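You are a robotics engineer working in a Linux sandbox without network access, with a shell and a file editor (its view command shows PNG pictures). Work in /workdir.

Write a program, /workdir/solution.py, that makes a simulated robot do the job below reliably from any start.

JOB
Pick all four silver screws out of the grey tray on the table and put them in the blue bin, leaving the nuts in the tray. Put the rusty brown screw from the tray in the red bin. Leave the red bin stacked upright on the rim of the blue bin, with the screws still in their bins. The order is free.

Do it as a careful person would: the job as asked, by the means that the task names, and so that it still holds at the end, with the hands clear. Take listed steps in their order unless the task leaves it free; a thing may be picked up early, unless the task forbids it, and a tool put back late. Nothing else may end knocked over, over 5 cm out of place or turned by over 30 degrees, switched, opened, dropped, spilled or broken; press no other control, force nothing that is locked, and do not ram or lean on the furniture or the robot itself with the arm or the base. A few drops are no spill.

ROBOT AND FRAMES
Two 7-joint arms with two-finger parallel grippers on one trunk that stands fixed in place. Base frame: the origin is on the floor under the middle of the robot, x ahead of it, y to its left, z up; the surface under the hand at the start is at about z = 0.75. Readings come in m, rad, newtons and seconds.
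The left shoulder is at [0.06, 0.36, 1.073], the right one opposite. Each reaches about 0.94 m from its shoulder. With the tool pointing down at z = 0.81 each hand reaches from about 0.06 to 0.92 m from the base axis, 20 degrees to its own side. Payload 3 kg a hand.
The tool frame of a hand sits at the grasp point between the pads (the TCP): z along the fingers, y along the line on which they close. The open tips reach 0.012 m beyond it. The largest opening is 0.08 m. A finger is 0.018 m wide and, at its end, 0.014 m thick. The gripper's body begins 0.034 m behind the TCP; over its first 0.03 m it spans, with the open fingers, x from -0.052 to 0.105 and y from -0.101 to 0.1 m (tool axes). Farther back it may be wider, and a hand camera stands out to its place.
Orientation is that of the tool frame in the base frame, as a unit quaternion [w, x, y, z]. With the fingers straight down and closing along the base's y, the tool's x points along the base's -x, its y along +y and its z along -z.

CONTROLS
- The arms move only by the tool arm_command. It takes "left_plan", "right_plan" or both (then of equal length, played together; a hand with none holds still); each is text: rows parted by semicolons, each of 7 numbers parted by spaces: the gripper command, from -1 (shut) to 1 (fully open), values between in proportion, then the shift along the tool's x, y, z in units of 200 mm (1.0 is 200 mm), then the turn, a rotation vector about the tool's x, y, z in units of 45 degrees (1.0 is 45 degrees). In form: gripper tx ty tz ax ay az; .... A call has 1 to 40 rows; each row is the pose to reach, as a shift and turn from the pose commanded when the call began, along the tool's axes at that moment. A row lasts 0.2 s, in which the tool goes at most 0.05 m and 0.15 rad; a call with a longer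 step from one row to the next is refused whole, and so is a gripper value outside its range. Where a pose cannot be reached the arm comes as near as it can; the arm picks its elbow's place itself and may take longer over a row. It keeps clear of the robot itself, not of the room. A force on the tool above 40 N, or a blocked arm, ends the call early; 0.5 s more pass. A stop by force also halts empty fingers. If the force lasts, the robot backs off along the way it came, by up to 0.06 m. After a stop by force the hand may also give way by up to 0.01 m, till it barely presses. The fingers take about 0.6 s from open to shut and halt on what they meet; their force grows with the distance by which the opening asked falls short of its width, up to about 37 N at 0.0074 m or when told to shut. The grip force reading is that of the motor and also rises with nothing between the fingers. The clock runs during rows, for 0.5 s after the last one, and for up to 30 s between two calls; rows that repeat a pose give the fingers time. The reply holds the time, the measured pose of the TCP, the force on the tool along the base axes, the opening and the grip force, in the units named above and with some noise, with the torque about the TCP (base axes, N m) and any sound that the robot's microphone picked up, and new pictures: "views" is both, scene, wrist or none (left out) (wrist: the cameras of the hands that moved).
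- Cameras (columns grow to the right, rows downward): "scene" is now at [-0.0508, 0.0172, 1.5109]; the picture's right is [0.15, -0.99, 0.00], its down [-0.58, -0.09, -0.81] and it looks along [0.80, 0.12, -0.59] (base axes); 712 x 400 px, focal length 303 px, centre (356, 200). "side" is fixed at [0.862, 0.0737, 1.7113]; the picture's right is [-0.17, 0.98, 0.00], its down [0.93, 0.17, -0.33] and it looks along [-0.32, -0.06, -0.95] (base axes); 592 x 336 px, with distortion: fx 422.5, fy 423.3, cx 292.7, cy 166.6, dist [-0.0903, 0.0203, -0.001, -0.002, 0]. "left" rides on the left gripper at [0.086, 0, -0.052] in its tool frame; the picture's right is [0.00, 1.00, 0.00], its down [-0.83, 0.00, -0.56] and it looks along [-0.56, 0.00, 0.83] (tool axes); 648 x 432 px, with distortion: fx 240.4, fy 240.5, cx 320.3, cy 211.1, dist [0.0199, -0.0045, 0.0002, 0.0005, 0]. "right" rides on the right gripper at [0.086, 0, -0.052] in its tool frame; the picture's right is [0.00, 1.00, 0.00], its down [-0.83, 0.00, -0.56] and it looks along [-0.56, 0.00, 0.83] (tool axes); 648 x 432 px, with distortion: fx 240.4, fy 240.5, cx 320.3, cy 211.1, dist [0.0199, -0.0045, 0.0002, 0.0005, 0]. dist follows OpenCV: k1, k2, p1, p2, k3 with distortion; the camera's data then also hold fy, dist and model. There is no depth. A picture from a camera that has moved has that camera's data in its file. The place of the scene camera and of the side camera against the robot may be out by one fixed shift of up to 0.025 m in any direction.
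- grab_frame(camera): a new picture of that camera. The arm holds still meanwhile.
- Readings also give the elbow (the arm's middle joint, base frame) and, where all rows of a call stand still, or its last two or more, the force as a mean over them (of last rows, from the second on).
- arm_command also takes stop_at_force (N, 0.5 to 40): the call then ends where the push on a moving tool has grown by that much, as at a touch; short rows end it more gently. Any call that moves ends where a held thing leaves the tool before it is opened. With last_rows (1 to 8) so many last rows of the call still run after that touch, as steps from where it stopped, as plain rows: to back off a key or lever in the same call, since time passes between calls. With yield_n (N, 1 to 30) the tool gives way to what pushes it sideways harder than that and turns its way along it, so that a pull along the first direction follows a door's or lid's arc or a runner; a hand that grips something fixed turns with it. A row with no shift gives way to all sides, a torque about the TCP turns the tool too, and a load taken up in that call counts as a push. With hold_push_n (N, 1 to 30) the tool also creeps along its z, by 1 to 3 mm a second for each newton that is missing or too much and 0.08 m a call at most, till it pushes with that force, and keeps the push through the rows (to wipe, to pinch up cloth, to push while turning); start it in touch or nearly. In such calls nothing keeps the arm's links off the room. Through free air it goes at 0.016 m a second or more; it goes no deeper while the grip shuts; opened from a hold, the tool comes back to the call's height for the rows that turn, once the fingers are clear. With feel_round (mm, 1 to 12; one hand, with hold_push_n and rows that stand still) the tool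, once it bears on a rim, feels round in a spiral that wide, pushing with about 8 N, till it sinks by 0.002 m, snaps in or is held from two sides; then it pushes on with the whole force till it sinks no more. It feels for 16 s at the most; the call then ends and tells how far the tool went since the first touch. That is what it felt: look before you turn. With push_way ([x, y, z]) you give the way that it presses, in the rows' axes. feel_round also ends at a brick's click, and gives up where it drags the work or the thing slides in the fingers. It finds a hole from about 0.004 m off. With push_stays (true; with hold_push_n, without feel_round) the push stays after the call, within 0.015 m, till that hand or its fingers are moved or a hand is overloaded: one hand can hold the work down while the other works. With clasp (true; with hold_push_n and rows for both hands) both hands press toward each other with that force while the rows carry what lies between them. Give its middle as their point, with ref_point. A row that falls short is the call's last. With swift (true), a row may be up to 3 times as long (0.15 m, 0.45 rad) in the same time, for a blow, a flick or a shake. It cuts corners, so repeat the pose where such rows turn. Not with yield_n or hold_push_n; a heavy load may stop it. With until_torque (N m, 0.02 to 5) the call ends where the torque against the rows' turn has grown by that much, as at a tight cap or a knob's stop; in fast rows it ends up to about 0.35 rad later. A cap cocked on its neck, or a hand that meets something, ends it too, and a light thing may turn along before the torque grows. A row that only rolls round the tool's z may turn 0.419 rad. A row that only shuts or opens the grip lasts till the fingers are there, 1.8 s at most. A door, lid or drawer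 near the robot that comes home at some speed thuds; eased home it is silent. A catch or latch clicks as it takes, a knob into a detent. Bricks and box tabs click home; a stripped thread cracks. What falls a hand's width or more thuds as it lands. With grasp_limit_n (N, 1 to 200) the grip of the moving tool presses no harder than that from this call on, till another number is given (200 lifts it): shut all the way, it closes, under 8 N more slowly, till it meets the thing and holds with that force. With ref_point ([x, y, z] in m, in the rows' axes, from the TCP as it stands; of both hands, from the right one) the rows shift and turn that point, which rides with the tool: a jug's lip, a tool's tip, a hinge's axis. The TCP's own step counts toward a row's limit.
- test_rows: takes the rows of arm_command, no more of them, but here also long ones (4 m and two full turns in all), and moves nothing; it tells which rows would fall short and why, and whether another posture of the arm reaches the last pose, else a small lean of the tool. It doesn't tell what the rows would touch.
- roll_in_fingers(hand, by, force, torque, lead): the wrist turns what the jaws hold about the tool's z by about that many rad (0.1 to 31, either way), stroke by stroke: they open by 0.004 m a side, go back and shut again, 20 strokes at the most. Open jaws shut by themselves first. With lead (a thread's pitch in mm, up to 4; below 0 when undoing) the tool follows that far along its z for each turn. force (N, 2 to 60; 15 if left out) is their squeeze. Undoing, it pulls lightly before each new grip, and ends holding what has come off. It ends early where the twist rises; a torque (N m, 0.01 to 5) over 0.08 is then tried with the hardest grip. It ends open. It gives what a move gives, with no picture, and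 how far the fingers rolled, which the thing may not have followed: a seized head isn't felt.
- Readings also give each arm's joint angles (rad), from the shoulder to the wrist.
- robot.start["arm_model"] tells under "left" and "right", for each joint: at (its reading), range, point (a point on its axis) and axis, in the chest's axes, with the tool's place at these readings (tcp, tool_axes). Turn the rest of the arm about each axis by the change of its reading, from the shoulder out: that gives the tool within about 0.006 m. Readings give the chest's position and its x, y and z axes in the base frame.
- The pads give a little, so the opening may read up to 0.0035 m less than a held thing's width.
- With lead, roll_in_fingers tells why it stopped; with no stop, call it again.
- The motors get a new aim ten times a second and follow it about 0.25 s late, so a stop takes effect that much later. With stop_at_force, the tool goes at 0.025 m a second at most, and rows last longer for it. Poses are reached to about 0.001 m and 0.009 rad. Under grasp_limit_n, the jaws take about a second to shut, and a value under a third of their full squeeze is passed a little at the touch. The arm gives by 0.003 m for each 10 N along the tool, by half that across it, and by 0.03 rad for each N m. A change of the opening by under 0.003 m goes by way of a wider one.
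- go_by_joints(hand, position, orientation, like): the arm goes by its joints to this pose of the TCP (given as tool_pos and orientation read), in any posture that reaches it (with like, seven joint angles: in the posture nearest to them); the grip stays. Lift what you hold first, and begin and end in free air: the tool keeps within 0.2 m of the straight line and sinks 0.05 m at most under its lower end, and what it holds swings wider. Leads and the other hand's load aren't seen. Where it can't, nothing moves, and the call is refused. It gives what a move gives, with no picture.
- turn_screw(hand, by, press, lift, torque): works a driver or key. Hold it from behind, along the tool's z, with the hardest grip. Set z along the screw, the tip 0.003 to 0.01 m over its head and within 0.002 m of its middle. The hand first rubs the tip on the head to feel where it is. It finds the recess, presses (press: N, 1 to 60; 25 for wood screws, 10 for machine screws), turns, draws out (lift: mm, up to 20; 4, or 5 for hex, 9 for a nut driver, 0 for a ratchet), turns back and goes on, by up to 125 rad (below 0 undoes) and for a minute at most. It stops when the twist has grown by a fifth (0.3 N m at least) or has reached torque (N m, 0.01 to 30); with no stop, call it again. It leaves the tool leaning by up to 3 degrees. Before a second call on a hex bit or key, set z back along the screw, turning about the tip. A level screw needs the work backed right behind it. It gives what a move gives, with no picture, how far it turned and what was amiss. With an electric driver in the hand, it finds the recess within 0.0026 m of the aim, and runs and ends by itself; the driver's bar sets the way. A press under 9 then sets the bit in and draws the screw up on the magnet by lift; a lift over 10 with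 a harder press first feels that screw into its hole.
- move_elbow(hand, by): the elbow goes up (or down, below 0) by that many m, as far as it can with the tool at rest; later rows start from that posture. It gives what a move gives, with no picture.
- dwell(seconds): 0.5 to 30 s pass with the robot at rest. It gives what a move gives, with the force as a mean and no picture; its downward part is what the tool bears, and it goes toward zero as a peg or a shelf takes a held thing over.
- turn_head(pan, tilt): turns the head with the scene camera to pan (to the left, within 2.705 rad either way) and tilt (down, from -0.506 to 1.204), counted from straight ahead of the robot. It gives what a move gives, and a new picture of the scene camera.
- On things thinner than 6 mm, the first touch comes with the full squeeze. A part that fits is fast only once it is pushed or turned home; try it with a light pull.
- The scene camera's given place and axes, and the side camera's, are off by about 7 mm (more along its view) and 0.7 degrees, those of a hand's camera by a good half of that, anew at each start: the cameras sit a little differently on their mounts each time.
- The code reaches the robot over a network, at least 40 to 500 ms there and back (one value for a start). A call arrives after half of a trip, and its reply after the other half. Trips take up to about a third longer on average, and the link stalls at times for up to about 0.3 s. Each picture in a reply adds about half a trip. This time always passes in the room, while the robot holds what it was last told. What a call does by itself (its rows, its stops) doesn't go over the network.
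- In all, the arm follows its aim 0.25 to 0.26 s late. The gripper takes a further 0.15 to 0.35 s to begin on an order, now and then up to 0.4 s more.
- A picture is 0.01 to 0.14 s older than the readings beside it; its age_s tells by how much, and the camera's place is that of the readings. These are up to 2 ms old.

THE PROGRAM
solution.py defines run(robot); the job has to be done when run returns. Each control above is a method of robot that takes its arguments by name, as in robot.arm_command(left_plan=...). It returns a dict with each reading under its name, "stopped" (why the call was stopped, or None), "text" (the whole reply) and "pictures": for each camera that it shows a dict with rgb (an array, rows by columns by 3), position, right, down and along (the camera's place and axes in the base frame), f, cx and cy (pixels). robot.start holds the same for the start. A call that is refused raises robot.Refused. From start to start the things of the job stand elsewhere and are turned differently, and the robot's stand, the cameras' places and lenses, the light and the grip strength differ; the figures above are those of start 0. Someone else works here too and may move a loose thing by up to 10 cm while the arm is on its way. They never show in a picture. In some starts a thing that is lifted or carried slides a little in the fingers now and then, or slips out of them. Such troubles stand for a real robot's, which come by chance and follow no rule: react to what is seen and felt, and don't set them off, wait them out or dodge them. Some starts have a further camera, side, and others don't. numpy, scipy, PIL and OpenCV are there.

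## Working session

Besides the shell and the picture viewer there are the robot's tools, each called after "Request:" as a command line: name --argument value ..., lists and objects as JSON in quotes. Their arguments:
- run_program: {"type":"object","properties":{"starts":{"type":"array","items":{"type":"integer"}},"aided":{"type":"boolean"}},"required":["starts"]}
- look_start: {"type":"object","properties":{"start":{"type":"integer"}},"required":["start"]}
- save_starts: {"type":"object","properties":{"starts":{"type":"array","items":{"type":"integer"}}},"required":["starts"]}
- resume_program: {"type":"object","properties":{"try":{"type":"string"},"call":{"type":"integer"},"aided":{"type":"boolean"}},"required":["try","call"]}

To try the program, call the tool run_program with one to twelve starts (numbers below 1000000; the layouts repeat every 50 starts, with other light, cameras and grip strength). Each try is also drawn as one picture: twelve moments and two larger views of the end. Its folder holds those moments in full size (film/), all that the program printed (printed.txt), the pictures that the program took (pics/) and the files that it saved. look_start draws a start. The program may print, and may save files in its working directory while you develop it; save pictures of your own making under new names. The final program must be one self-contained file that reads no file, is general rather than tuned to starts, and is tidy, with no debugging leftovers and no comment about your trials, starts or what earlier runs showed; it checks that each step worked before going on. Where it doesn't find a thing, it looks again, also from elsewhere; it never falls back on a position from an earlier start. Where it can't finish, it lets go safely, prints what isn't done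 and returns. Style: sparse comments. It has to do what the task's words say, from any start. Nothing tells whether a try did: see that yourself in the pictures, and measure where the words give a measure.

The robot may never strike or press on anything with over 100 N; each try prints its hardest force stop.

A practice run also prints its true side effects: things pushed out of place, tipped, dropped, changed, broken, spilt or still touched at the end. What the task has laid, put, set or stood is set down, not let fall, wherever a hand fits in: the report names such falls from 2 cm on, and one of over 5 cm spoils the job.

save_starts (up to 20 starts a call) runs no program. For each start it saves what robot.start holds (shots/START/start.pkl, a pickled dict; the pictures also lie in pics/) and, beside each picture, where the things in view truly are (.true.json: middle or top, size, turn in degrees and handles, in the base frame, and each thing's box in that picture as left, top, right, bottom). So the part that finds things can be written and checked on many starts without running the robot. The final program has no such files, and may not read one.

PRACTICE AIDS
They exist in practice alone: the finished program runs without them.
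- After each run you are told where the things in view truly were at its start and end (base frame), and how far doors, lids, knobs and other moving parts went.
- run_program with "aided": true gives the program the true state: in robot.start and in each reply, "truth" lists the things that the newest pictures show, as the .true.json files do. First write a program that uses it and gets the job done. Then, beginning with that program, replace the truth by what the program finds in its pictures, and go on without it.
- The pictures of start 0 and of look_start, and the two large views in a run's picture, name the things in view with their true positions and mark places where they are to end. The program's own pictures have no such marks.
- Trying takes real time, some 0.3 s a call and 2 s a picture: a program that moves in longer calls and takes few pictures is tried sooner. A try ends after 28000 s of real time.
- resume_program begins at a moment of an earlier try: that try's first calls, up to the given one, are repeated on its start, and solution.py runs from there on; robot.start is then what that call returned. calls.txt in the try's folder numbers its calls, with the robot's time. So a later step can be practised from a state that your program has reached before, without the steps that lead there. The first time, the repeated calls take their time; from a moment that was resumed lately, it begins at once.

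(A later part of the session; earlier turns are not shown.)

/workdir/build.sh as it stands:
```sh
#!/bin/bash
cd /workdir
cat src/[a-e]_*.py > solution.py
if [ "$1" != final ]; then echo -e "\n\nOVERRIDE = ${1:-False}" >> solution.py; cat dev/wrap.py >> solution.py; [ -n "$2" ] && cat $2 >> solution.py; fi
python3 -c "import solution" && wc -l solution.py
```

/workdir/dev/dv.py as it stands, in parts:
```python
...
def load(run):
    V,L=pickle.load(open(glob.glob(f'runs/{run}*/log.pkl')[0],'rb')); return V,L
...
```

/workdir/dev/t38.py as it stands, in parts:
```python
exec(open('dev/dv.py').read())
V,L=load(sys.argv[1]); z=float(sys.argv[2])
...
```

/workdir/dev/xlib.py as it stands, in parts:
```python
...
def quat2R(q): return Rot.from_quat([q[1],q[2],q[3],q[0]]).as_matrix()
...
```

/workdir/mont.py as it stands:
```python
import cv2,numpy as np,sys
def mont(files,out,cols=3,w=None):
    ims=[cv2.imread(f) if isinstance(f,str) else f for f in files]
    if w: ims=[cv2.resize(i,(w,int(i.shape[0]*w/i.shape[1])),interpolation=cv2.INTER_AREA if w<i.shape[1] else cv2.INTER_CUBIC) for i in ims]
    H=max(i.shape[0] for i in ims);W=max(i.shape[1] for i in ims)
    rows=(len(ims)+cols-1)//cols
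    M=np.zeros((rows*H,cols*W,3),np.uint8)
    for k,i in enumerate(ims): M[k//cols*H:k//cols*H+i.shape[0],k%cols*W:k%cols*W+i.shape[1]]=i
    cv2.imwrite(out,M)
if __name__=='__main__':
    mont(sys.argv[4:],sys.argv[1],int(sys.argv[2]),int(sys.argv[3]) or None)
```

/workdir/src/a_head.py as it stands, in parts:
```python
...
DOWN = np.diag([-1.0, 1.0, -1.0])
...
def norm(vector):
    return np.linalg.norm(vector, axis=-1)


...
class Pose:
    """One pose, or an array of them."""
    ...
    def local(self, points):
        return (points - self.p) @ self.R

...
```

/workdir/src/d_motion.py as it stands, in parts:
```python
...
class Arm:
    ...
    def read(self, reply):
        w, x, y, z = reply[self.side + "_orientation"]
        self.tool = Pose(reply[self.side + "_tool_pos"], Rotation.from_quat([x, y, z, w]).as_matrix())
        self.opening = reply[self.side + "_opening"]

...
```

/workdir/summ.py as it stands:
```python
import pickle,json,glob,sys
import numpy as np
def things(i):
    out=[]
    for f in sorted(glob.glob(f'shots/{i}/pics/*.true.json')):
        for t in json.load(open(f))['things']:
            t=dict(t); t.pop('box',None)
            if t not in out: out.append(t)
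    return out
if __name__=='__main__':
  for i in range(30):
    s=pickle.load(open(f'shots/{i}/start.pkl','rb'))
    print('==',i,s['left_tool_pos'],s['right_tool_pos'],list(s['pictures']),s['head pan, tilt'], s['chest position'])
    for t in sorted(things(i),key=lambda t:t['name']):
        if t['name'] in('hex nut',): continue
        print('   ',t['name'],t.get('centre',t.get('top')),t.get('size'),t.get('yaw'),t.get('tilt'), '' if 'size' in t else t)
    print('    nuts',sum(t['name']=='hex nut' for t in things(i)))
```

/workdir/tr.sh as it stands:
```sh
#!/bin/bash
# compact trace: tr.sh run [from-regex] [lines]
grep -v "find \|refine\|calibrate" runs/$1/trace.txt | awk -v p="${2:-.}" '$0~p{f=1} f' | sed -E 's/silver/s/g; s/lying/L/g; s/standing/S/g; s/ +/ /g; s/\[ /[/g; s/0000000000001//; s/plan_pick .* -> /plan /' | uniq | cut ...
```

Request:
run_program --starts '[20,21,22,23,24,25,26,27,28,29]' --aided true

```text
start 20: the program ran to its end; ended at 527 s after 266 calls; force stops 0; side effects: none; picture: runs/031_start20/film.png
truly, at the start (base frame, m): button head screw middle [0.7, 0.23, 0.826], turned -90.0 degrees; blue parts bin middle [0.695, 0.434, 0.787], turned 67.0 degrees; button head screw middle [0.688, 0.11, 0.819], turned -90.0 degrees; button head screw middle [0.76, 0.11, 0.826], turned -90.0 degrees; button head screw middle [0.808, 0.11, 0.819], turned -90.0 degrees; rusty screw middle [0.688, 0.17, 0.819], turned -90.0 degrees; red parts bin middle [0.407, 0.194, 0.787], turned 2.0 degrees; blue bin's stacking rim top [0.694, 0.435, 0.819], turned 67.0 degrees; hex nut middle [0.785, 0.183, 0.817], turned -71.0 degrees; grey tray middle [0.75, 0.17, 0.809], turned -90.0 degrees; hex nut middle [0.776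, 0.202, 0.817], turned -105.0 degrees; hex nut middle [0.802, 0.185, 0.817], turned -48.0 degrees; foam insert middle [0.75, 0.17, 0.784], turned -90.0 degrees; hex nut middle [0.807, 0.196, 0.817], turned -85.0 degrees; pick-up magnet middle [0.58, 0.61, 0.783], turned -90.0 degrees; hex nut middle [0.798, 0.227, 0.817], turned -62.0 degrees
truly, at the end (base frame, m): blue parts bin middle [0.694, 0.431, 0.787], turned 67.0 degrees; red parts bin middle [0.693, 0.432, 0.857], turned 67.0 degrees; blue bin's stacking rim top [0.693, 0.431, 0.819], turned 67.0 degrees; gauge lifting knob middle [0.5, -0.765, 0.919], slid to -0.0 (shut 0.0, open 0.025); gauge power key middle [0.485, -0.765, 0.886], slid to -0.0 (shut 0.0, open 0.002); scale tare key middle [0.472, -0.535, 0.784], slid to -0.0 (shut 0.0, open 0.002); scale part dial middle [0.481, -0.642, 0.793], turned to -45.0 degrees (shut -45.0, open 45.0); scale power key middle [0.472, -0.499, 0.784], slid to -0.0 (shut 0.0, open 0.002); counting scale middle [0.57, -0.57, 0.782], turned -90.0 degrees; thickness gauge middle [0.525, -0.765, 0.842], turned -90.0 degrees; pick-up magnet middle [0.58, 0.61, 0.783], turned -90.0 degrees
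truly, parts that move: scale tare key slides from 0 (shut) to 2 (open) mm: -0 at the start, -0 to -0 on the way, -0 at the end; scale part dial turns from -45 (shut) to 45 (open) degrees: -45 at the start, -45 to -45 on the way, -45 at the end; scale power key slides from 0 (shut) to 2 (open) mm: -0 at the start, -0 to -0 on the way, -0 at the end; gauge lifting knob slides from 0 (shut) to 25 (open) mm: -0 at the start, -0 to -0 on the way, -0 at the end; top right small parts cabinet drawer slides from 0 (shut) to 125 (open) mm: 0 at the start, 0 to 0 on the way, 0 at the end; middle right small parts cabinet drawer slides from 0 (shut) to 125 (open) mm: 0 at the start, 0 to 0 on the way, 0 at the end; top third small parts cabinet drawer slides from 0 (shut) to 125 (open) mm: 0 at the start, 0 to 0 on the way, 0 at the end; middle third small parts cabinet drawer slides from 0 (shut) to 125 (open) mm: 0 at the start, 0 to 0 on the way, 0 at the end
check [-2.9  0.4 -0.8 -0.3  0.5 -0. ] 0
cpu 28 views 50

start 21: the program ran to its end; ended at 500 s after 276 calls; force stops 0; side effects: none; picture: runs/031_start21/film.png
truly, at the start (base frame, m): button head screw middle [0.646, 0.01, 0.826], turned -90.0 degrees; blue parts bin middle [0.773, 0.309, 0.787], turned -44.0 degrees; button head screw middle [0.634, -0.11, 0.819], turned -90.0 degrees; button head screw middle [0.706, -0.11, 0.826], turned -90.0 degrees; button head screw middle [0.754, -0.11, 0.819], turned -90.0 degrees; rusty screw middle [0.634, -0.05, 0.819], turned -90.0 degrees; red parts bin middle [0.332, 0.132, 0.787], turned -47.0 degrees; blue bin's stacking rim top [0.774, 0.31, 0.819], turned -44.0 degrees; pick-up magnet middle [0.58, 0.56, 0.783], turned -90.0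 degrees; top right small parts cabinet drawer middle [0.893, 0.546, 0.944], slid to 0.0 (shut 0.0, open 0.125); middle right small parts cabinet drawer middle [0.893, 0.546, 0.864], slid to 0.0 (shut 0.0, open 0.125); hex nut middle [0.722, -0.018, 0.817], turned -105.0 degrees; hex nut middle [0.731, -0.037, 0.817], turned -71.0 degrees; grey tray middle [0.696, -0.05, 0.809], turned -90.0 degrees; brass nut middle [0.86, 0.636, 0.925], turned -76.0 degrees; foam insert middle [0.696, -0.05, 0.784], turned -90.0 degrees
truly, at the end (base frame, m): blue parts bin middle [0.775, 0.307, 0.787], turned -44.0 degrees; red parts bin middle [0.772, 0.304, 0.857], turned -44.0 degrees; blue bin's stacking rim top [0.776, 0.308, 0.819], turned -44.0 degrees; gauge lifting knob middle [0.5, -0.815, 0.919], slid to -0.0 (shut 0.0, open 0.025); scale power key middle [0.472, -0.549, 0.784], slid to -0.0 (shut 0.0, open 0.002); scale tare key middle [0.472, -0.585, 0.784], slid to -0.0 (shut 0.0, open 0.002); gauge power key middle [0.486, -0.815, 0.886], slid to -0.0 (shut 0.0, open 0.002); scale part dial middle [0.481, -0.692, 0.793], turned to -45.0 degrees (shut -45.0, open 45.0); counting scale middle [0.57, -0.62, 0.782], turned -90.0 degrees; pick-up magnet middle [0.58, 0.56, 0.783], turned -90.0 degrees; thickness gauge middle [0.525, -0.815, 0.842], turned -90.0 degrees; tapped test plate middle [0.56, 0.74, 0.76], turned -90.0 degrees
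truly, parts that move: top right small parts cabinet drawer slides from 0 (shut) to 125 (open) mm: 0 at the start, 0 to 0 on the way, 0 at the end; middle right small parts cabinet drawer slides from 0 (shut) to 125 (open) mm: 0 at the start, 0 to 0 on the way, 0 at the end; scale power key slides from 0 (shut) to 2 (open) mm: -0 at the start, -0 to -0 on the way, -0 at the end; scale tare key slides from 0 (shut) to 2 (open) mm: -0 at the start, -0 to -0 on the way, -0 at the end; scale part dial turns from -45 (shut) to 45 (open) degrees: -45 at the start, -45 to -45 on the way, -45 at the end; gauge lifting knob slides from 0 (shut) to 25 (open) mm: -0 at the start, -0 to -0 on the way, -0 at the end; top third small parts cabinet drawer slides from 0 (shut) to 125 (open) mm: 0 at the start, 0 to 0 on the way, 0 at the end; bottom right small parts cabinet drawer slides from 0 (shut) to 125 (open) mm: 0 at the start, 0 to 0 on the way, 0 at the end
check [2.3 0.5 0.1 0.7 0.1 0.1] 0
cpu 29 views 50

start 22: the program ran to its end; ended at 789 s after 378 calls; force stops 0; side effects: none; picture: runs/031_start22/film.png
truly, at the start (base frame, m): button head screw middle [0.75, -0.09, 0.826], turned -90.0 degrees; blue parts bin middle [0.692, 0.155, 0.787], turned -164.0 degrees; button head screw middle [0.738, -0.21, 0.819], turned -90.0 degrees; button head screw middle [0.81, -0.21, 0.826], turned -90.0 degrees; button head screw middle [0.858, -0.21, 0.819], turned -90.0 degrees; rusty screw middle [0.738, -0.15, 0.819], turned -90.0 degrees; red parts bin middle [0.545, 0.117, 0.787], turned 5.0 degrees; blue bin's stacking rim top [0.692, 0.154, 0.819], turned -164.0 degrees; grey tray middle [0.8, -0.15, 0.809], turned -90.0 degrees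; scale power key middle [0.522, -0.549, 0.784], slid to -0.0 (shut 0.0, open 0.002); foam insert middle [0.8, -0.15, 0.784], turned -90.0 degrees; hex nut middle [0.826, -0.118, 0.817], turned -105.0 degrees; hex nut middle [0.835, -0.137, 0.817], turned -71.0 degrees; hex nut middle [0.852, -0.135, 0.817], turned -48.0 degrees; scale tare key middle [0.522, -0.585, 0.784], slid to -0.0 (shut 0.0, open 0.002); hex nut middle [0.857, -0.124, 0.817], turned -85.0 degrees
truly, at the end (base frame, m): button head screw middle [0.68, 0.145, 0.765], turned 11.0 degrees; blue parts bin middle [0.689, 0.154, 0.787], turned -164.0 degrees; button head screw middle [0.68, 0.179, 0.757], turned -66.0 degrees; button head screw middle [0.668, 0.191, 0.765], turned 50.0 degrees; button head screw middle [0.682, 0.17, 0.757], turned -74.0 degrees; rusty screw middle [0.664, 0.194, 0.827], turned 102.0 degrees; red parts bin middle [0.687, 0.158, 0.857], turned -164.0 degrees; blue bin's stacking rim top [0.689, 0.153, 0.819], turned -164.0 degrees; gauge lifting knob middle [0.55, -0.815, 0.919], slid to -0.0 (shut 0.0, open 0.025); scale power key middle [0.522, -0.549, 0.784], slid to -0.0 (shut 0.0, open 0.002); scale tare key middle [0.522, -0.585, 0.784], slid to -0.0 (shut 0.0, open 0.002); gauge power key middle [0.535, -0.815, 0.886], slid to -0.0 (shut 0.0, open 0.002); scale part dial middle [0.531, -0.692, 0.793], turned to -45.0 degrees (shut -45.0, open 45.0); counting scale middle [0.62, -0.62, 0.782], turned -90.0 degrees; pick-up magnet middle [0.63, 0.56, 0.783], turned -90.0 degrees; yellow test screw middle [0.556, 0.722, 0.754], turned -120.0 degrees
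truly, parts that move: scale power key slides from 0 (shut) to 2 (open) mm: -0 at the start, -0 to -0 on the way, -0 at the end; scale tare key slides from 0 (shut) to 2 (open) mm: -0 at the start, -0 to -0 on the way, -0 at the end; gauge lifting knob slides from 0 (shut) to 25 (open) mm: -0 at the start, -0 to -0 on the way, -0 at the end; scale part dial turns from -45 (shut) to 45 (open) degrees: -45 at the start, -45 to -45 on the way, -45 at the end; top right small parts cabinet drawer slides from 0 (shut) to 125 (open) mm: 0 at the start, 0 to 0 on the way, 0 at the end; gauge power key slides from 0 (shut) to 2 (open) mm: -0 at the start, -0 to -0 on the way, -0 at the end
check [ 1.8 -0.1 -0.3 -0.3 -0.1  0.6] 0
cpu 38 views 62

start 23: the program ran to its end; ended at 531 s after 275 calls; force stops 0; side effects: none; picture: runs/031_start23/film.png
truly, at the start (base frame, m): button head screw middle [0.7, -0.139, 0.826], turned -90.0 degrees; blue parts bin middle [0.624, 0.117, 0.787], turned -175.0 degrees; button head screw middle [0.688, -0.259, 0.819], turned -90.0 degrees; button head screw middle [0.76, -0.259, 0.826], turned -90.0 degrees; button head screw middle [0.808, -0.259, 0.819], turned -90.0 degrees; rusty screw middle [0.688, -0.199, 0.819], turned -90.0 degrees; red parts bin middle [0.315, -0.032, 0.787], turned -173.0 degrees; blue bin's stacking rim top [0.624, 0.116, 0.819], turned -175.0 degrees; scale power key middle [0.472, -0.549, 0.784], slid to -0.0 (shut 0.0, open 0.002); scale tare key middle [0.472, -0.585, 0.784], slid to -0.0 (shut 0.0, open 0.002); counting scale middle [0.57, -0.62, 0.782], turned -90.0 degrees; scale part dial middle [0.481, -0.692, 0.793], turned to -45.0 degrees (shut -45.0, open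 45.0); grey tray middle [0.75, -0.199, 0.809], turned -90.0 degrees; foam insert middle [0.75, -0.199, 0.784], turned -90.0 degrees; hex nut middle [0.785, -0.186, 0.817], turned -71.0 degrees; hex nut middle [0.776, -0.167, 0.817], turned -105.0 degrees
truly, at the end (base frame, m): blue parts bin middle [0.63, 0.117, 0.787], turned -175.0 degrees; red parts bin middle [0.629, 0.119, 0.857], turned -175.0 degrees; blue bin's stacking rim top [0.63, 0.116, 0.819], turned -175.0 degrees; gauge lifting knob middle [0.5, -0.815, 0.919], slid to -0.0 (shut 0.0, open 0.025); scale power key middle [0.472, -0.549, 0.784], slid to -0.0 (shut 0.0, open 0.002); scale tare key middle [0.472, -0.585, 0.784], slid to -0.0 (shut 0.0, open 0.002); scale part dial middle [0.481, -0.692, 0.793], turned to -45.0 degrees (shut -45.0, open 45.0); counting scale middle [0.57, -0.62, 0.782], turned -90.0 degrees; pick-up magnet middle [0.58, 0.56, 0.783], turned -90.0 degrees; thickness gauge middle [0.525, -0.815, 0.842], turned -90.0 degrees; tapped test plate middle [0.56, 0.74, 0.76], turned -90.0 degrees
truly, parts that move: scale power key slides from 0 (shut) to 2 (open) mm: -0 at the start, -0 to -0 on the way, -0 at the end; scale tare key slides from 0 (shut) to 2 (open) mm: -0 at the start, -0 to -0 on the way, -0 at the end; scale part dial turns from -45 (shut) to 45 (open) degrees: -45 at the start, -45 to -45 on the way, -45 at the end; gauge lifting knob slides from 0 (shut) to 25 (open) mm: -0 at the start, -0 to -0 on the way, -0 at the end; top right small parts cabinet drawer slides from 0 (shut) to 125 (open) mm: 0 at the start, 0 to 0 on the way, 0 at the end
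check [-0.3  0.6 -0.1  0.1 -0.1  0. ] 0
cpu 30 views 50

start 24: the program ran to its end; ended at 495 s after 287 calls; force stops 0; side effects: none; picture: runs/031_start24/film.png
truly, at the start (base frame, m): button head screw middle [0.7, -0.16, 0.826], turned -90.0 degrees; blue parts bin middle [0.645, 0.148, 0.787], turned 151.0 degrees; button head screw middle [0.688, -0.28, 0.819], turned -90.0 degrees; button head screw middle [0.76, -0.28, 0.826], turned -90.0 degrees; button head screw middle [0.808, -0.28, 0.819], turned -90.0 degrees; rusty screw middle [0.688, -0.22, 0.819], turned -90.0 degrees; red parts bin middle [0.283, -0.043, 0.787], turned -84.0 degrees; blue bin's stacking rim top [0.644, 0.147, 0.819], turned 151.0 degrees; scale power key middle [0.472, -0.549, 0.784], slid to -0.0 (shut 0.0, open 0.002); scale tare key middle [0.472, -0.585, 0.784], slid to -0.0 (shut 0.0, open 0.002); counting scale middle [0.57, -0.62, 0.782], turned -90.0 degrees; grey tray middle [0.75, -0.22, 0.809], turned -90.0 degrees; foam insert middle [0.75, -0.22, 0.784], turned -90.0 degrees; hex nut middle [0.785, -0.207, 0.817], turned -71.0 degrees; hex nut middle [0.802, -0.205, 0.817], turned -48.0 degrees; scale part dial middle [0.481, -0.692, 0.793], turned to -45.0 degrees (shut -45.0, open 45.0)
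truly, at the end (base frame, m): blue parts bin middle [0.647, 0.146, 0.787], turned 151.0 degrees; button head screw middle [0.622, 0.124, 0.757], turned 62.0 degrees; button head screw middle [0.642, 0.113, 0.765], turned 81.0 degrees; button head screw middle [0.643, 0.13, 0.757], turned 90.0 degrees; rusty screw middle [0.677, 0.178, 0.827], turned -121.0 degrees; red parts bin middle [0.649, 0.148, 0.857], turned 151.0 degrees; blue bin's stacking rim top [0.647, 0.145, 0.819], turned 151.0 degrees; gauge lifting knob middle [0.5, -0.815, 0.919], slid to -0.0 (shut 0.0, open 0.025); scale power key middle [0.472, -0.549, 0.784], slid to -0.0 (shut 0.0, open 0.002); scale tare key middle [0.472, -0.585, 0.784], slid to -0.0 (shut 0.0, open 0.002); scale part dial middle [0.481, -0.692, 0.793], turned to -45.0 degrees (shut -45.0, open 45.0); counting scale middle [0.57, -0.62, 0.782], turned -90.0 degrees; pick-up magnet middle [0.58, 0.56, 0.783], turned -90.0 degrees; thickness gauge middle [0.525, -0.815, 0.842], turned -90.0 degrees; tapped test plate middle [0.56, 0.74, 0.76], turned -90.0 degrees
truly, parts that move: scale power key slides from 0 (shut) to 2 (open) mm: -0 at the start, -0 to -0 on the way, -0 at the end; scale tare key slides from 0 (shut) to 2 (open) mm: -0 at the start, -0 to -0 on the way, -0 at the end; scale part dial turns from -45 (shut) to 45 (open) degrees: -45 at the start, -45 to -45 on the way, -45 at the end; gauge lifting knob slides from 0 (shut) to 25 (open) mm: -0 at the start, -0 to -0 on the way, -0 at the end; middle right small parts cabinet drawer slides from 0 (shut) to 125 (open) mm: 0 at the start, 0 to 0 on the way, 0 at the end; bottom right small parts cabinet drawer slides from 0 (shut) to 125 (open) mm: 0 at the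 start, 0 to 0 on the way, 0 at the end
check [ 0.  -0.4  0.1  0.2 -0.4 -0.3] 0
cpu 30 views 50

start 25: the program ran to its end; ended at 547 s after 283 calls; force stops 0; side effects: none; picture: runs/031_start25/film.png
truly, at the start (base frame, m): button head screw middle [0.505, -0.04, 0.826], turned -90.0 degrees; blue parts bin middle [0.581, 0.23, 0.787], turned 36.0 degrees; button head screw middle [0.493, -0.16, 0.819], turned -90.0 degrees; button head screw middle [0.565, -0.16, 0.826], turned -90.0 degrees; button head screw middle [0.613, -0.16, 0.819], turned -90.0 degrees; rusty screw middle [0.493, -0.1, 0.819], turned -90.0 degrees; red parts bin middle [0.33, 0.277, 0.787], turned -151.0 degrees; blue bin's stacking rim top [0.58, 0.231, 0.819], turned 36.0 degrees; hex nut middle [0.59, -0.087, 0.817], turned -71.0 degrees; hex nut middle [0.607, -0.085, 0.817], turned -48.0 degrees; hex nut middle [0.612, -0.074, 0.817], turned -85.0 degrees; hex nut middle [0.581, -0.068, 0.817], turned -105.0 degrees; hex nut middle [0.632, -0.059, 0.82], turned -139.0 degrees; grey tray middle [0.555, -0.1, 0.809], turned -90.0 degrees; hex nut middle [0.603, -0.043, 0.817], turned -62.0 degrees; hex nut middle [0.667, -0.067, 0.817], turned -90.0 degrees
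truly, at the end (base frame, m): button head screw middle [0.606, 0.204, 0.765], turned -54.0 degrees; blue parts bin middle [0.576, 0.227, 0.787], turned 36.0 degrees; button head screw middle [0.586, 0.208, 0.757], turned -53.0 degrees; button head screw middle [0.59, 0.195, 0.765], turned -77.0 degrees; button head screw middle [0.575, 0.228, 0.757], turned -52.0 degrees; rusty screw middle [0.583, 0.198, 0.827], turned -10.0 degrees; red parts bin middle [0.575, 0.228, 0.857], turned 36.0 degrees; blue bin's stacking rim top [0.575, 0.228, 0.819], turned 36.0 degrees; scale power key middle [0.472, -0.599, 0.784], slid to -0.0 (shut 0.0, open 0.002); scale tare key middle [0.472, -0.635, 0.784], slid to -0.0 (shut 0.0, open 0.002); gauge lifting knob middle [0.5, -0.865, 0.919], slid to -0.0 (shut 0.0, open 0.025); scale part dial middle [0.481, -0.742, 0.793], turned to -45.0 degrees (shut -45.0, open 45.0); gauge power key middle [0.485, -0.865, 0.886], slid to -0.0 (shut 0.0, open 0.002); pick-up magnet middle [0.58, 0.51, 0.783], turned -90.0 degrees; counting scale middle [0.57, -0.67, 0.782], turned -90.0 degrees; tapped test plate middle [0.56, 0.69, 0.76], turned -90.0 degrees
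truly, parts that move: scale power key slides from 0 (shut) to 2 (open) mm: -0 at the start, -0 to -0 on the way, -0 at the end; gauge lifting knob slides from 0 (shut) to 25 (open) mm: -0 at the start, -0 to -0 on the way, -0 at the end; scale part dial turns from -45 (shut) to 45 (open) degrees: -45 at the start, -45 to -45 on the way, -45 at the end; scale tare key slides from 0 (shut) to 2 (open) mm: -0 at the start, -0 to -0 on the way, -0 at the end; top right small parts cabinet drawer slides from 0 (shut) to 125 (open) mm: 0 at the start, 0 to 0 on the way, 0 at the end; middle right small parts cabinet drawer slides from 0 (shut) to 125 (open) mm: 0 at the start, 0 to 0 on the way, 0 at the end; bottom right small parts cabinet drawer slides from 0 (shut) to 125 (open) mm: 0 at the start, 0 to 0 on the way, 0 at the end; top third small parts cabinet drawer slides from 0 (shut) to 125 (open) mm: 0 at the start, 0 to 0 on the way, 0 at the end
check [-2.3 -0.3 -0.3  0.1 -0.4  0.3] 0
cpu 30 views 50

start 26: the program ran to its end; ended at 564 s after 311 calls; force stops 0; side effects: none; picture: runs/031_start26/film.png
truly, at the start (base frame, m): button head screw middle [0.7, -0.063, 0.826], turned -90.0 degrees; blue parts bin middle [0.841, 0.158, 0.787], turned -24.0 degrees; button head screw middle [0.688, -0.183, 0.819], turned -90.0 degrees; button head screw middle [0.76, -0.183, 0.826], turned -90.0 degrees; button head screw middle [0.808, -0.183, 0.819], turned -90.0 degrees; rusty screw middle [0.688, -0.123, 0.819], turned -90.0 degrees; red parts bin middle [0.46, 0.208, 0.787], turned -37.0 degrees; blue bin's stacking rim top [0.841, 0.159, 0.819], turned -24.0 degrees; grey tray middle [0.75, -0.123, 0.809], turned -90.0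 degrees; hex nut middle [0.776, -0.091, 0.817], turned -105.0 degrees; hex nut middle [0.785, -0.11, 0.817], turned -71.0 degrees; foam insert middle [0.75, -0.123, 0.784], turned -90.0 degrees; hex nut middle [0.802, -0.108, 0.817], turned -48.0 degrees; hex nut middle [0.807, -0.097, 0.817], turned -85.0 degrees; hex nut middle [0.798, -0.066, 0.817], turned -62.0 degrees; hex nut middle [0.805, -0.051, 0.817], turned -39.0 degrees
truly, at the end (base frame, m): blue parts bin middle [0.838, 0.159, 0.787], turned -24.0 degrees; red parts bin middle [0.836, 0.156, 0.857], turned -24.0 degrees; blue bin's stacking rim top [0.838, 0.16, 0.819], turned -24.0 degrees; gauge lifting knob middle [0.5, -0.815, 0.919], slid to -0.0 (shut 0.0, open 0.025); scale power key middle [0.472, -0.549, 0.784], slid to -0.0 (shut 0.0, open 0.002); scale tare key middle [0.472, -0.585, 0.784], slid to -0.0 (shut 0.0, open 0.002); scale part dial middle [0.481, -0.692, 0.793], turned to -45.0 degrees (shut -45.0, open 45.0); counting scale middle [0.57, -0.62, 0.782], turned -90.0 degrees; pick-up magnet middle [0.58, 0.56, 0.783], turned -90.0 degrees; thickness gauge middle [0.525, -0.815, 0.842], turned -90.0 degrees; tapped test plate middle [0.56, 0.74, 0.76], turned -90.0 degrees
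truly, parts that move: gauge lifting knob slides from 0 (shut) to 25 (open) mm: -0 at the start, -0 to -0 on the way, -0 at the end; scale power key slides from 0 (shut) to 2 (open) mm: -0 at the start, -0 to -0 on the way, -0 at the end; scale tare key slides from 0 (shut) to 2 (open) mm: -0 at the start, -0 to -0 on the way, -0 at the end; scale part dial turns from -45 (shut) to 45 (open) degrees: -45 at the start, -45 to -45 on the way, -45 at the end; top right small parts cabinet drawer slides from 0 (shut) to 125 (open) mm: 0 at the start, 0 to 0 on the way, 0 at the end; middle right small parts cabinet drawer slides from 0 (shut) to 125 (open) mm: 0 at the start, 0 to 0 on the way, 0 at the end; bottom right small parts cabinet drawer slides from 0 (shut) to 125 (open) mm: 0 at the start, 0 to 0 on the way, 0 at the end; middle third small parts cabinet drawer slides from 0 (shut) to 125 (open) mm: 0 at the start, 0 to 0 on the way, 0 at the end
check [ 2.2 -0.3 -0.5  0.1 -0.8 -0.4] 0
cpu 29 views 54

start 27: the program ran to its end; ended at 562 s after 312 calls; force stops 0; side effects: none; picture: runs/031_start27/film.png
truly, at the start (base frame, m): button head screw middle [0.7, 0.18, 0.826], turned -90.0 degrees; blue parts bin middle [0.71, 0.485, 0.787], turned 162.0 degrees; button head screw middle [0.688, 0.06, 0.819], turned -90.0 degrees; button head screw middle [0.76, 0.06, 0.826], turned -90.0 degrees; button head screw middle [0.808, 0.06, 0.819], turned -90.0 degrees; rusty screw middle [0.688, 0.12, 0.819], turned -90.0 degrees; red parts bin middle [0.296, 0.461, 0.787], turned -1.0 degrees; blue bin's stacking rim top [0.71, 0.484, 0.819], turned 162.0 degrees; grey tray middle [0.75, 0.12, 0.809], turned -90.0 degrees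; hex nut middle [0.785, 0.133, 0.817], turned -71.0 degrees; hex nut middle [0.776, 0.152, 0.817], turned -105.0 degrees; foam insert middle [0.75, 0.12, 0.784], turned -90.0 degrees; pick-up magnet middle [0.58, 0.56, 0.783], turned -90.0 degrees; hex nut middle [0.802, 0.135, 0.817], turned -48.0 degrees; hex nut middle [0.807, 0.146, 0.817], turned -85.0 degrees; hex nut middle [0.798, 0.177, 0.817], turned -62.0 degrees
truly, at the end (base frame, m): blue parts bin middle [0.707, 0.486, 0.787], turned 162.0 degrees; button head screw middle [0.717, 0.501, 0.757], turned -104.0 degrees; button head screw middle [0.699, 0.514, 0.757], turned -120.0 degrees; rusty screw middle [0.738, 0.524, 0.827], turned -132.0 degrees; red parts bin middle [0.708, 0.487, 0.857], turned 162.0 degrees; blue bin's stacking rim top [0.707, 0.485, 0.819], turned 162.0 degrees; gauge lifting knob middle [0.5, -0.815, 0.919], slid to -0.0 (shut 0.0, open 0.025); scale power key middle [0.472, -0.549, 0.784], slid to -0.0 (shut 0.0, open 0.002); scale tare key middle [0.472, -0.585, 0.784], slid to -0.0 (shut 0.0, open 0.002); scale part dial middle [0.481, -0.692, 0.793], turned to -45.0 degrees (shut -45.0, open 45.0); counting scale middle [0.57, -0.62, 0.782], turned -90.0 degrees; pick-up magnet middle [0.58, 0.56, 0.783], turned -90.0 degrees; thickness gauge middle [0.525, -0.815, 0.842], turned -90.0 degrees; tapped test plate middle [0.56, 0.74, 0.76], turned -90.0 degrees
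truly, parts that move: gauge lifting knob slides from 0 (shut) to 25 (open) mm: -0 at the start, -0 to -0 on the way, -0 at the end; scale power key slides from 0 (shut) to 2 (open) mm: -0 at the start, -0 to -0 on the way, -0 at the end; scale tare key slides from 0 (shut) to 2 (open) mm: -0 at the start, -0 to -0 on the way, -0 at the end; scale part dial turns from -45 (shut) to 45 (open) degrees: -45 at the start, -45 to -45 on the way, -45 at the end; top right small parts cabinet drawer slides from 0 (shut) to 125 (open) mm: 0 at the start, 0 to 0 on the way, 0 at the end; top third small parts cabinet drawer slides from 0 (shut) to 125 (open) mm: 0 at the start, 0 to 0 on the way, 0 at the end; middle right small parts cabinet drawer slides from 0 (shut) to 125 (open) mm: 0 at the start, 0 to 0 on the way, 0 at the end; top second small parts cabinet drawer slides from 0 (shut) to 125 (open) mm: 0 at the start, 0 to 0 on the way, 0 at the end
the fingers did not close on a screw|the right arm did not get to its goal|check [-1.2 -0.9 -0.5 -0.5  0.   0.2] 0
cpu 31 views 53

start 28: the program ran to its end; ended at 453 s after 274 calls; force stops 0; side effects: none; picture: runs/031_start28/film.png
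truly, at the start (base frame, m): button head screw middle [0.7, 0.091, 0.826], turned -90.0 degrees; blue parts bin middle [0.751, 0.338, 0.787], turned 32.0 degrees; button head screw middle [0.688, -0.029, 0.819], turned -90.0 degrees; button head screw middle [0.76, -0.029, 0.826], turned -90.0 degrees; button head screw middle [0.808, -0.029, 0.819], turned -90.0 degrees; rusty screw middle [0.688, 0.031, 0.819], turned -90.0 degrees; red parts bin middle [0.326, 0.372, 0.787], turned -143.0 degrees; blue bin's stacking rim top [0.75, 0.339, 0.819], turned 32.0 degrees; hex nut middle [0.785, 0.044, 0.817], turned -71.0 degrees; grey tray middle [0.75, 0.031, 0.809], turned -90.0 degrees; hex nut middle [0.776, 0.063, 0.817], turned -105.0 degrees; pick-up magnet middle [0.58, 0.56, 0.783], turned -90.0 degrees; hex nut middle [0.802, 0.046, 0.817], turned -48.0 degrees; foam insert middle [0.75, 0.031, 0.784], turned -90.0 degrees; hex nut middle [0.807, 0.057, 0.817], turned -85.0 degrees; hex nut middle [0.798, 0.088, 0.817], turned -62.0 degrees
truly, at the end (base frame, m): blue parts bin middle [0.747, 0.335, 0.787], turned 32.0 degrees; rusty screw middle [0.741, 0.404, 0.826], turned -148.0 degrees; red parts bin middle [0.748, 0.333, 0.857], turned 32.0 degrees; blue bin's stacking rim top [0.746, 0.336, 0.819], turned 32.0 degrees; gauge lifting knob middle [0.5, -0.815, 0.919], slid to -0.0 (shut 0.0, open 0.025); scale power key middle [0.472, -0.549, 0.784], slid to -0.0 (shut 0.0, open 0.002); scale tare key middle [0.472, -0.585, 0.784], slid to -0.0 (shut 0.0, open 0.002); scale part dial middle [0.481, -0.692, 0.793], turned to -45.0 degrees (shut -45.0, open 45.0); counting scale middle [0.57, -0.62, 0.782], turned -90.0 degrees; pick-up magnet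 middle [0.58, 0.56, 0.783], turned -90.0 degrees; thickness gauge middle [0.525, -0.815, 0.842], turned -90.0 degrees; tapped test plate middle [0.56, 0.74, 0.76], turned -90.0 degrees
truly, parts that move: gauge lifting knob slides from 0 (shut) to 25 (open) mm: -0 at the start, -0 to -0 on the way, -0 at the end; scale power key slides from 0 (shut) to 2 (open) mm: -0 at the start, -0 to -0 on the way, -0 at the end; scale tare key slides from 0 (shut) to 2 (open) mm: -0 at the start, -0 to -0 on the way, -0 at the end; scale part dial turns from -45 (shut) to 45 (open) degrees: -45 at the start, -45 to -45 on the way, -45 at the end; top right small parts cabinet drawer slides from 0 (shut) to 125 (open) mm: 0 at the start, 0 to 0 on the way, 0 at the end; middle right small parts cabinet drawer slides from 0 (shut) to 125 (open) mm: 0 at the start, 0 to 0 on the way, 0 at the end; top third small parts cabinet drawer slides from 0 (shut) to 125 (open) mm: 0 at the start, 0 to 0 on the way, 0 at the end; bottom right small parts cabinet drawer slides from 0 (shut) to 125 (open) mm: 0 at the start, 0 to 0 on the way, 0 at the end
check [ 1.   0.4 -0.7  0.1  0.1 -0.1] 0
cpu 28 views 50

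start 29: the program ran to its end; ended at 1130 s after 592 calls; force stops 0; side effects: screw was dropped, not set down; button head screw was let fall 15 cm into its place; picture: runs/031_start29/film.png
truly, at the start (base frame, m): button head screw middle [0.75, 0.027, 0.826], turned -90.0 degrees; blue parts bin middle [0.543, 0.356, 0.787], turned -34.0 degrees; button head screw middle [0.738, -0.093, 0.819], turned -90.0 degrees; button head screw middle [0.81, -0.093, 0.826], turned -90.0 degrees; button head screw middle [0.858, -0.093, 0.819], turned -90.0 degrees; rusty screw middle [0.738, -0.033, 0.819], turned -90.0 degrees; red parts bin middle [0.422, 0.042, 0.787], turned -10.0 degrees; blue bin's stacking rim top [0.544, 0.357, 0.819], turned -34.0 degrees; grey tray middle [0.8, -0.033, 0.809], turned -90.0 degrees; pick-up magnet middle [0.63, 0.51, 0.783], turned -90.0 degrees; foam insert middle [0.8, -0.033, 0.784], turned -90.0 degrees; hex nut middle [0.835, -0.02, 0.817], turned -71.0 degrees; hex nut middle [0.826, -0.001, 0.817], turned -105.0 degrees; hex nut middle [0.852, -0.018, 0.817], turned -48.0 degrees; hex nut middle [0.857, -0.007, 0.817], turned -85.0 degrees
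truly, at the end (base frame, m): button head screw middle [0.527, 0.324, 0.765], turned -65.0 degrees; blue parts bin middle [0.547, 0.354, 0.787], turned -34.0 degrees; button head screw middle [0.561, 0.334, 0.757], turned -156.0 degrees; button head screw middle [0.532, 0.339, 0.757], turned 22.0 degrees; button head screw middle [0.553, 0.325, 0.757], turned 82.0 degrees; rusty screw middle [0.527, 0.334, 0.827], turned 31.0 degrees; red parts bin middle [0.547, 0.354, 0.857], turned -34.0 degrees; blue bin's stacking rim top [0.547, 0.355, 0.819], turned -34.0 degrees; scale power key middle [0.522, -0.599, 0.784], slid to -0.0 (shut 0.0, open 0.002); scale tare key middle [0.522, -0.635, 0.784], slid to -0.0 (shut 0.0, open 0.002); gauge lifting knob middle [0.55, -0.865, 0.919], slid to -0.0 (shut 0.0, open 0.025); scale part dial middle [0.531, -0.742, 0.793], turned to -45.0 degrees (shut -45.0, open 45.0); counting scale middle [0.62, -0.67, 0.782], turned -90.0 degrees; pick-up magnet middle [0.63, 0.51, 0.783], turned -90.0 degrees; tapped test plate middle [0.61, 0.69, 0.76], turned -90.0 degrees
truly, parts that move: scale power key slides from 0 (shut) to 2 (open) mm: -0 at the start, -0 to -0 on the way, -0 at the end; scale tare key slides from 0 (shut) to 2 (open) mm: -0 at the start, -0 to -0 on the way, -0 at the end; scale part dial turns from -45 (shut) to 45 (open) degrees: -45 at the start, -45 to -45 on the way, -45 at the end; top right small parts cabinet drawer slides from 0 (shut) to 125 (open) mm: 0 at the start, 0 to 0 on the way, 0 at the end; middle right small parts cabinet drawer slides from 0 (shut) to 125 (open) mm: 0 at the start, 0 to 0 on the way, 0 at the end; top third small parts cabinet drawer slides from 0 (shut) to 125 (open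) mm: 0 at the start, 0 to 0 on the way, 0 at the end; bottom right small parts cabinet drawer slides from 0 (shut) to 125 (open) mm: 0 at the start, 0 to 0 on the way, 0 at the end; gauge lifting knob slides from 0 (shut) to 25 (open) mm: -0 at the start, -0 to -0 on the way, -0 at the end
the load slipped out of the fingers|no screw lies where one was seen|no silver screw is in sight|no silver screw is in sight|no hand can take hold of the screw|no silver screw is in sight|no silver screw is in sight|no hand can take hold of the screw|no silver screw is in sight|no silver screw is in sight|no hand can take hold of the screw|no silver screw is in sight|no silver screw is in sight|check [-1.9  0.5 -0.4  0.2  0.1 -0.2] 0|Not done: 1 silver screw(s) not put in t
cpu 85 views 109
```

```bash
cd /workdir; ./tr.sh 031_start29 . 400 | grep -B16 -A32 "slipped" | grep -v learn_tilt; echo; ./tr.sh 031_start27 . 400 300 | grep -B8 -A4 "did not" | grep -v learn_tilt
```

```text
[123s] deposit (left, blue bin)
 feel left ([0.5298 0.3391 0.7778] yaw 145.8 p/r 10.0/7.9, 3) -> False at [0.5294 0.3393 0.7786] yaw 145.9 p/r 9.9/7.9 F [1.0, -0.1, -1.1]
 set_grip left (0.0220) -> 0.0218
 change (v15, v17) 256
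[153s] pick (L/s/0@[0.859 -0.093]:0.79)
 plan (right, hold(open 0.022, along 0.0))
 scan (v18, v19) nuts 0 | L/s/0@[0.858 -0.094]:0.74 err 0.6
 plan (right, hold(open 0.019, along 0.00900))
 scan (v20) nuts 0 | L/s/0@[0.861 -0.094]:0.80 err 3.1
 feel right ([0.8681 -0.0919 0.8293] yaw 180.0 p/r 22.0/-9.7) -> True at [0.8678 -0.0914 0.8327] yaw 179.9 p/r 22.1/-9.5 F [-0.4, 0.2, -0.2]
 set_grip right (0, 7) -> 0.0107
 set_grip right (0) -> 0.0101
[190s] deposit (right, blue bin)
 #105 STOP stopped in row 13 (right hand): the held thing left the tool; the commanded pose is now the measured one
 set_grip right (0) -> 0.0005
 SHORT [0.4648 0.337 0.9222] yaw 15.0 p/r -15.0/0.0 err [-0.8006 1.8967 0.8517 0.8567 1.5171 6.9437] ([0.89, 0.934, 0.309, 1.105, -0.525, 0.995, -2.08], [0.2302, -0.1115, 1.1994], '')
the load slipped out of the fingers
[205s] survey (s)
 scan (v21, v22, v23) nuts 7 | L/rusty/0@[0.739 -0.034]:0.88 err 0.8 | S/s/0@[0.81 -0.094]:0.85 err 0.5 | S/s/0@[0.751 0.025]:0.85 err 0.9 | S/s/0@[0.826 -0.003]:0.49 FALSE
 scan (v24, v25) nuts 0 | 
[257s] pick (S/s/0@[0.81 -0.094]:0.85)
 plan (left, hold(open 0.022, along -0.008))
 scan (v26, v27) nuts 0 | S/s/0@[0.81 -0.094]:0.85 err 0.5
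 plan (right, hold(open 0.022, along -0.008))
 scan (v28) nuts 0 | S/s/0@[0.81 -0.094]:0.90 err 0.5
 feel right ([0.8107 -0.0931 0.8365] yaw -165.0 p/r 6.0/-1.5) -> False at [0.8118 -0.0933 0.8351] yaw -165.0 p/r 5.8/-1.3 F [-0.6, -0.6, -0.5]
 set_grip right (0, 7) -> 0.0056
 set_grip right (0) -> 0.0051
[302s] deposit (right, blue bin)
 feel right ([0.5239 0.3393 0.7822] yaw -34.2 p/r 10.0/-15.8, 3) -> False at [0.5229 0.3396 0.7833] yaw -34.5 p/r 10.0/-15.5 F [0.5, -0.9, 0.1]
 set_grip right (0.0220) -> 0.0221
 change (v29, v31) 259
[334s] pick (S/s/0@[0.751 0.025]:0.85)
 plan (left, hold(open 0.022, along -0.008))
 scan (v32, v33) nuts 0 | L/rusty/0@[0.738 -0.034]:0.91 err 0.7 | S/s/0@[0.75 0.026]:0.83 err 0.5
 plan (left, hold(open 0.022, along -0.008))
 scan (v34) nuts 0 | S/s/0@[0.75 0.026]:0.89 err 0.5
 feel left ([0.7493 0.0261 0.8357] yaw 120.0 p/r -0.0/1.5) -> False at [0.7504 0.026 0.8339] yaw 119.9 p/r -0.2/1.6 F [0.5, -0.2, 0.5]
 set_grip left (0, 7) -> 0.0052
 set_grip left (0) -> 0.0052
[374s] deposit (left, blue bin)
 feel left ([0.524 0.3267 0.783 ] yaw 146.1 p/r -0.0/-0.0, 3) -> False at [0.5249 0.3256 0.783 ] yaw 146.4 p/r -0.1/-0.1 F [0.7, -0.3, -0.9]
 set_grip left (0.0220) -> 0.0225
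 change (v35, v37) 406
[395s] pick (S/s/0@[0.826 -0.003]:0.49)
 plan (left, hold(open 0.022, along -0.008))
 scan (v38, v39) nuts 8 | 
no screw lies where one was seen

 plan (right, hold(open 0.016, along -0.004))
 scan (v36, v37) nuts 0 | L/rusty/0@[0.69 0.119]:0.88 err 1.2
 plan (right, hold(open 0.016, along -0.004))
 scan (v38) nuts 0 | L/rusty/0@[0.69 0.119]:0.91 err 1.2
 feel right ([0.6875 0.1189 0.8239] yaw -0.0 p/r -6.0/0.0) -> True at [0.6883 0.119 0.8274] yaw 0.1 p/r -6.0/0.0 F [0.1, 0.0, -0.1]
 set_grip right (0, 7) -> 0.0105
 set_grip right (0) -> 0.0104
 set_grip right (0.0160) -> 0.0164
the fingers did not close on a screw
[368s] pick (L/rusty/0@[0.69 0.119]:0.88)
 plan (right, hold(open 0.019, along 0.00900))
 scan (v39, v40) nuts 0 | L/rusty/0@[0.689 0.119]:0.87 err 0.5
 plan (right, hold(open 0.019, along 0.00900))
--
 #237 test_rows right hand would fall short: row 5, 6, 7, 8, 9, 10, 11, 12, 13, 14, 15 (row 5: the arm would meet the other arm; short by 0.019 m and 0.07 rad; another posture of the arm reaches the last pose)
 #238 test_rows right hand would fall short: row 7, 8, 9, 10, 11, 12, 13, 14, 15, 16, 17, 18, 19, 20, 21, 22 (row 7: the arm would meet the other arm; short by 0.005 m and 0.105 rad; another posture of the arm reache
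 #239 test_rows right hand would fall short: row 11, 12, 13, 14, 15, 16, 17, 18, 19, 20, 21, 22, 23, 24, 25, 26, 27, 28 (row 11: the arm would meet the other arm; short by 0.004 m and 0.052 rad; another posture of th
 #240 test_rows right hand would fall short: row 4, 5, 6, 7, 8, 9, 10, 11 (row 4: the arm would meet the other arm; short by 0.024 m and 0.087 rad; another posture of the arm reaches the last pose)
 #241 test_rows right hand would fall short: row 11, 12, 13, 14, 15, 16, 17, 18, 19, 20, 21, 22, 23, 24, 25, 26, 27, 28, 29, 30, 31, 32, 33 (row 11: the arm would meet the other arm; short by 0.007 m and 0.122 rad; a
 feel right ([0.2923 0.427 0.8001] yaw -30.8 p/r 30.0/-13.8, 3) -> False at [0.2927 0.4274 0.8001] yaw -31.0 p/r 29.8/-13.7 F [0.7, -0.5, 0.3]
 set_grip right (0.0220) -> 0.022
 SHORT [0.2305 0.4003 1.0719] yaw 44.9 p/r -15.1/-0.0 err [8.1777 7.8901 112.4645 265.5871 -161.3495 760.6095] ([0.567, 1.326, 1.388, 1.211, -1.272, 1.124, -1.457], [0.2754, -0.1252, 1.1335], '')
the right arm did not get to its goal
 change (v42, v44) 510
[445s] stack ()
```

```bash
cd /workdir; cat > dev/t40.py <<'E'
exec(open('dev/dv.py').read())
V,L=load(sys.argv[1]); a,b=map(int,sys.argv[2:4])
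for q in L:
    if q[0]=='move' and a<=q[1]<=b: print(q[1],q[2],q[3],np.degrees(Rotation.from_matrix(quat2R(q[4])@DOWN).as_euler('ZYX')).round(),q[7],q[8],q[9][:150].replace('\n',' '),q[11])
E
python3 dev/t40.py 031_start29 90 108; sed -n 92,108p runs/031_start29/calls.txt | cut -c1-200; ls runs/031_start29 runs/031_start29/pics | head -20
```

```text
91 right [0.8597, -0.0911, 0.9227] [ 15. -30.  -0.] 0.0799 [-0.4, 0.5, 0.2]  None
95 right [0.8691, -0.0912, 0.8919] [ -0. -22. -10.] 0.0189 [0.0, 0.1, 0.5]  None
97 right [0.8686, -0.0922, 0.8629] [ -0. -22. -10.] 0.0189 [0.4, -0.2, -0.1]  None
98 right [0.8678, -0.0914, 0.8327] [ -0. -22. -10.] 0.0189 [-0.4, 0.2, -0.2]  stopped in row 15 (right hand): the force on the tool changed by as much as was asked; the commanded pose now lies on the row's line, as far along as the tool got
99 right [0.8677, -0.0913, 0.8326] [ -0. -22. -10.] 0.0107 [-0.5, 0.1, -1.1]  None
100 right [0.8678, -0.0913, 0.8326] [ -0. -22. -10.] 0.0101 [-0.5, 0.4, 0.4]  None
101 right [0.8683, -0.0915, 0.8629] [  0. -22. -11.] 0.0101 [-0.6, -1.0, 0.4]  None
104 right [0.5834, 0.2625, 0.9072] [147.  13.  -9.] 0.0101 [0.6, 0.2, -0.5]  None
105 right [0.4647, 0.335, 0.921] [-165.   15.   -0.] 0.0005 [-0.2, -0.6, 0.2]  stopped in row 13 (right hand): the held thing left the tool; the commanded pose is now the measured one
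106 right [0.4648, 0.335, 0.9212] [-165.   15.   -0.] 0.0005 [-0.5, 0.1, 0.2]  None
92 174.2 s grab_frame
93 177.1 s move_elbow
94 177.2 s test_rows
95 179.9 s arm_command
96 180.0 s grab_frame
97 181.1 s arm_command
98 185.3 s arm_command
99 187.5 s arm_command
100 189.0 s arm_command
101 190.0 s arm_command
102 191.1 s move_elbow
103 191.3 s test_rows
104 200.0 s arm_command
105 203.3 s arm_command
106 204.8 s arm_command
107 206.1 s move_elbow
108 206.2 s test_rows
runs/031_start29:
calls.txt
film
film.png
log.pkl
pics
printed.txt
solution.py
trace.txt

runs/031_start29/pics:
000_left.json
000_left.png
000_right.json
000_right.png
000_scene.json
000_scene.png
000_side.json
000_side.png
001_left.json
```

```bash
cd /workdir; cat > dev/x5.py <<'E'


def run(robot):
    ims = []
    def shot():
        r = robot.grab_frame(camera="right")
        tool = Pose(r["right_tool_pos"], Rotation.from_quat(np.roll(r["right_orientation"], -1)).as_matrix())
        near = [(tool.local(np.array(t["centre"])) * 1000).round().tolist() + [t["yaw"], t["tilt"]] for t in r.get("truth", []) if "screw" in t["name"] and norm(np.subtract(t["centre"], tool.p)) < 0.04]
        print(r["time_s"], r["right_opening"], r["right_gripper_force"], near)
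        ims.append(cv2.resize(r["pictures"]["right"]["rgb"][260:390, 260:390, ::-1], None, fx=3, fy=3, interpolation=cv2.INTER_CUBIC))
    for k in range(4):
        shot()
        robot.dwell(seconds=6)
    cv2.imwrite("/workdir/v/a.png" if False else "held.png", np.hstack(ims))
E
./build.sh False dev/x5.py
```

```text
1586 solution.py
```

Request:
resume_program --try "031_start29" --call 101 --aided true

```text
start 29: the program crashed; ended at 190 s after 1 calls; force stops 0; side effects: screw is still touched; picture: runs/032_start29/film.png
truly, at the start (base frame, m): button head screw middle [0.75, 0.027, 0.826], turned -90.0 degrees; blue parts bin middle [0.543, 0.356, 0.787], turned -34.0 degrees; button head screw middle [0.738, -0.093, 0.819], turned -90.0 degrees; button head screw middle [0.81, -0.093, 0.826], turned -90.0 degrees; button head screw middle [0.858, -0.093, 0.819], turned -90.0 degrees; rusty screw middle [0.738, -0.033, 0.819], turned -90.0 degrees; red parts bin middle [0.422, 0.042, 0.787], turned -10.0 degrees; blue bin's stacking rim top [0.544, 0.357, 0.819], turned -34.0 degrees; grey tray middle [0.8, -0.033, 0.809], turned -90.0 degrees; pick-up magnet middle [0.63, 0.51, 0.783], turned -90.0 degrees; foam insert middle [0.8, -0.033, 0.784], turned -90.0 degrees; hex nut middle [0.835, -0.02, 0.817], turned -71.0 degrees; hex nut middle [0.826, -0.001, 0.817], turned -105.0 degrees; hex nut middle [0.852, -0.018, 0.817], turned -48.0 degrees; hex nut middle [0.857, -0.007, 0.817], turned -85.0 degrees
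truly, at the end (base frame, m): button head screw middle [0.75, 0.026, 0.826], turned -90.0 degrees; blue parts bin middle [0.543, 0.356, 0.787], turned -34.0 degrees; button head screw middle [0.558, 0.335, 0.757], turned -155.0 degrees; button head screw middle [0.81, -0.094, 0.826], turned -90.0 degrees; button head screw middle [0.859, -0.094, 0.85], turned -88.0 degrees; rusty screw middle [0.738, -0.034, 0.819], turned -90.0 degrees; red parts bin middle [0.422, 0.042, 0.787], turned -10.0 degrees; blue bin's stacking rim top [0.544, 0.357, 0.819], turned -34.0 degrees; hex nut middle [0.852, -0.019, 0.817], turned -48.0 degrees; hex nut middle [0.835, -0.02, 0.817], turned -71.0 degrees; hex nut middle [0.857, -0.008, 0.817], turned -85.0 degrees; hex nut middle [0.878, 0.007, 0.82], turned -140.0 degrees; hex nut middle [0.912, 0.0, 0.817], turned -90.0 degrees; grey tray middle [0.8, -0.033, 0.809], turned -90.0 degrees; hex nut middle [0.884, 0.016, 0.817], turned -53.0 degrees; foam insert middle [0.8, -0.034, 0.784], turned -90.0 degrees
truly, parts that move: scale power key slides from 0 (shut) to 2 (open) mm: -0 at the start, -0 to -0 on the way, -0 at the end; top right small parts cabinet drawer slides from 0 (shut) to 125 (open) mm: 0 at the start, 0 to 0 on the way, 0 at the end; middle right small parts cabinet drawer slides from 0 (shut) to 125 (open) mm: 0 at the start, 0 to 0 on the way, 0 at the end; bottom right small parts cabinet drawer slides from 0 (shut) to 125 (open) mm: 0 at the start, 0 to 0 on the way, 0 at the end
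Traceback (most recent call last):
  File "solution.py", line 1584, in run
    shot()
    ~~~~^^
  File "solution.py", line 1579, in shot
    tool = Pose(r["right_tool_pos"], Rotation.from_quat(np.roll(r["right_orientation"], -1)).as_matrix())
                ~^^^^^^^^^^^^^^^^^^
KeyError: 'right_tool_pos'
```

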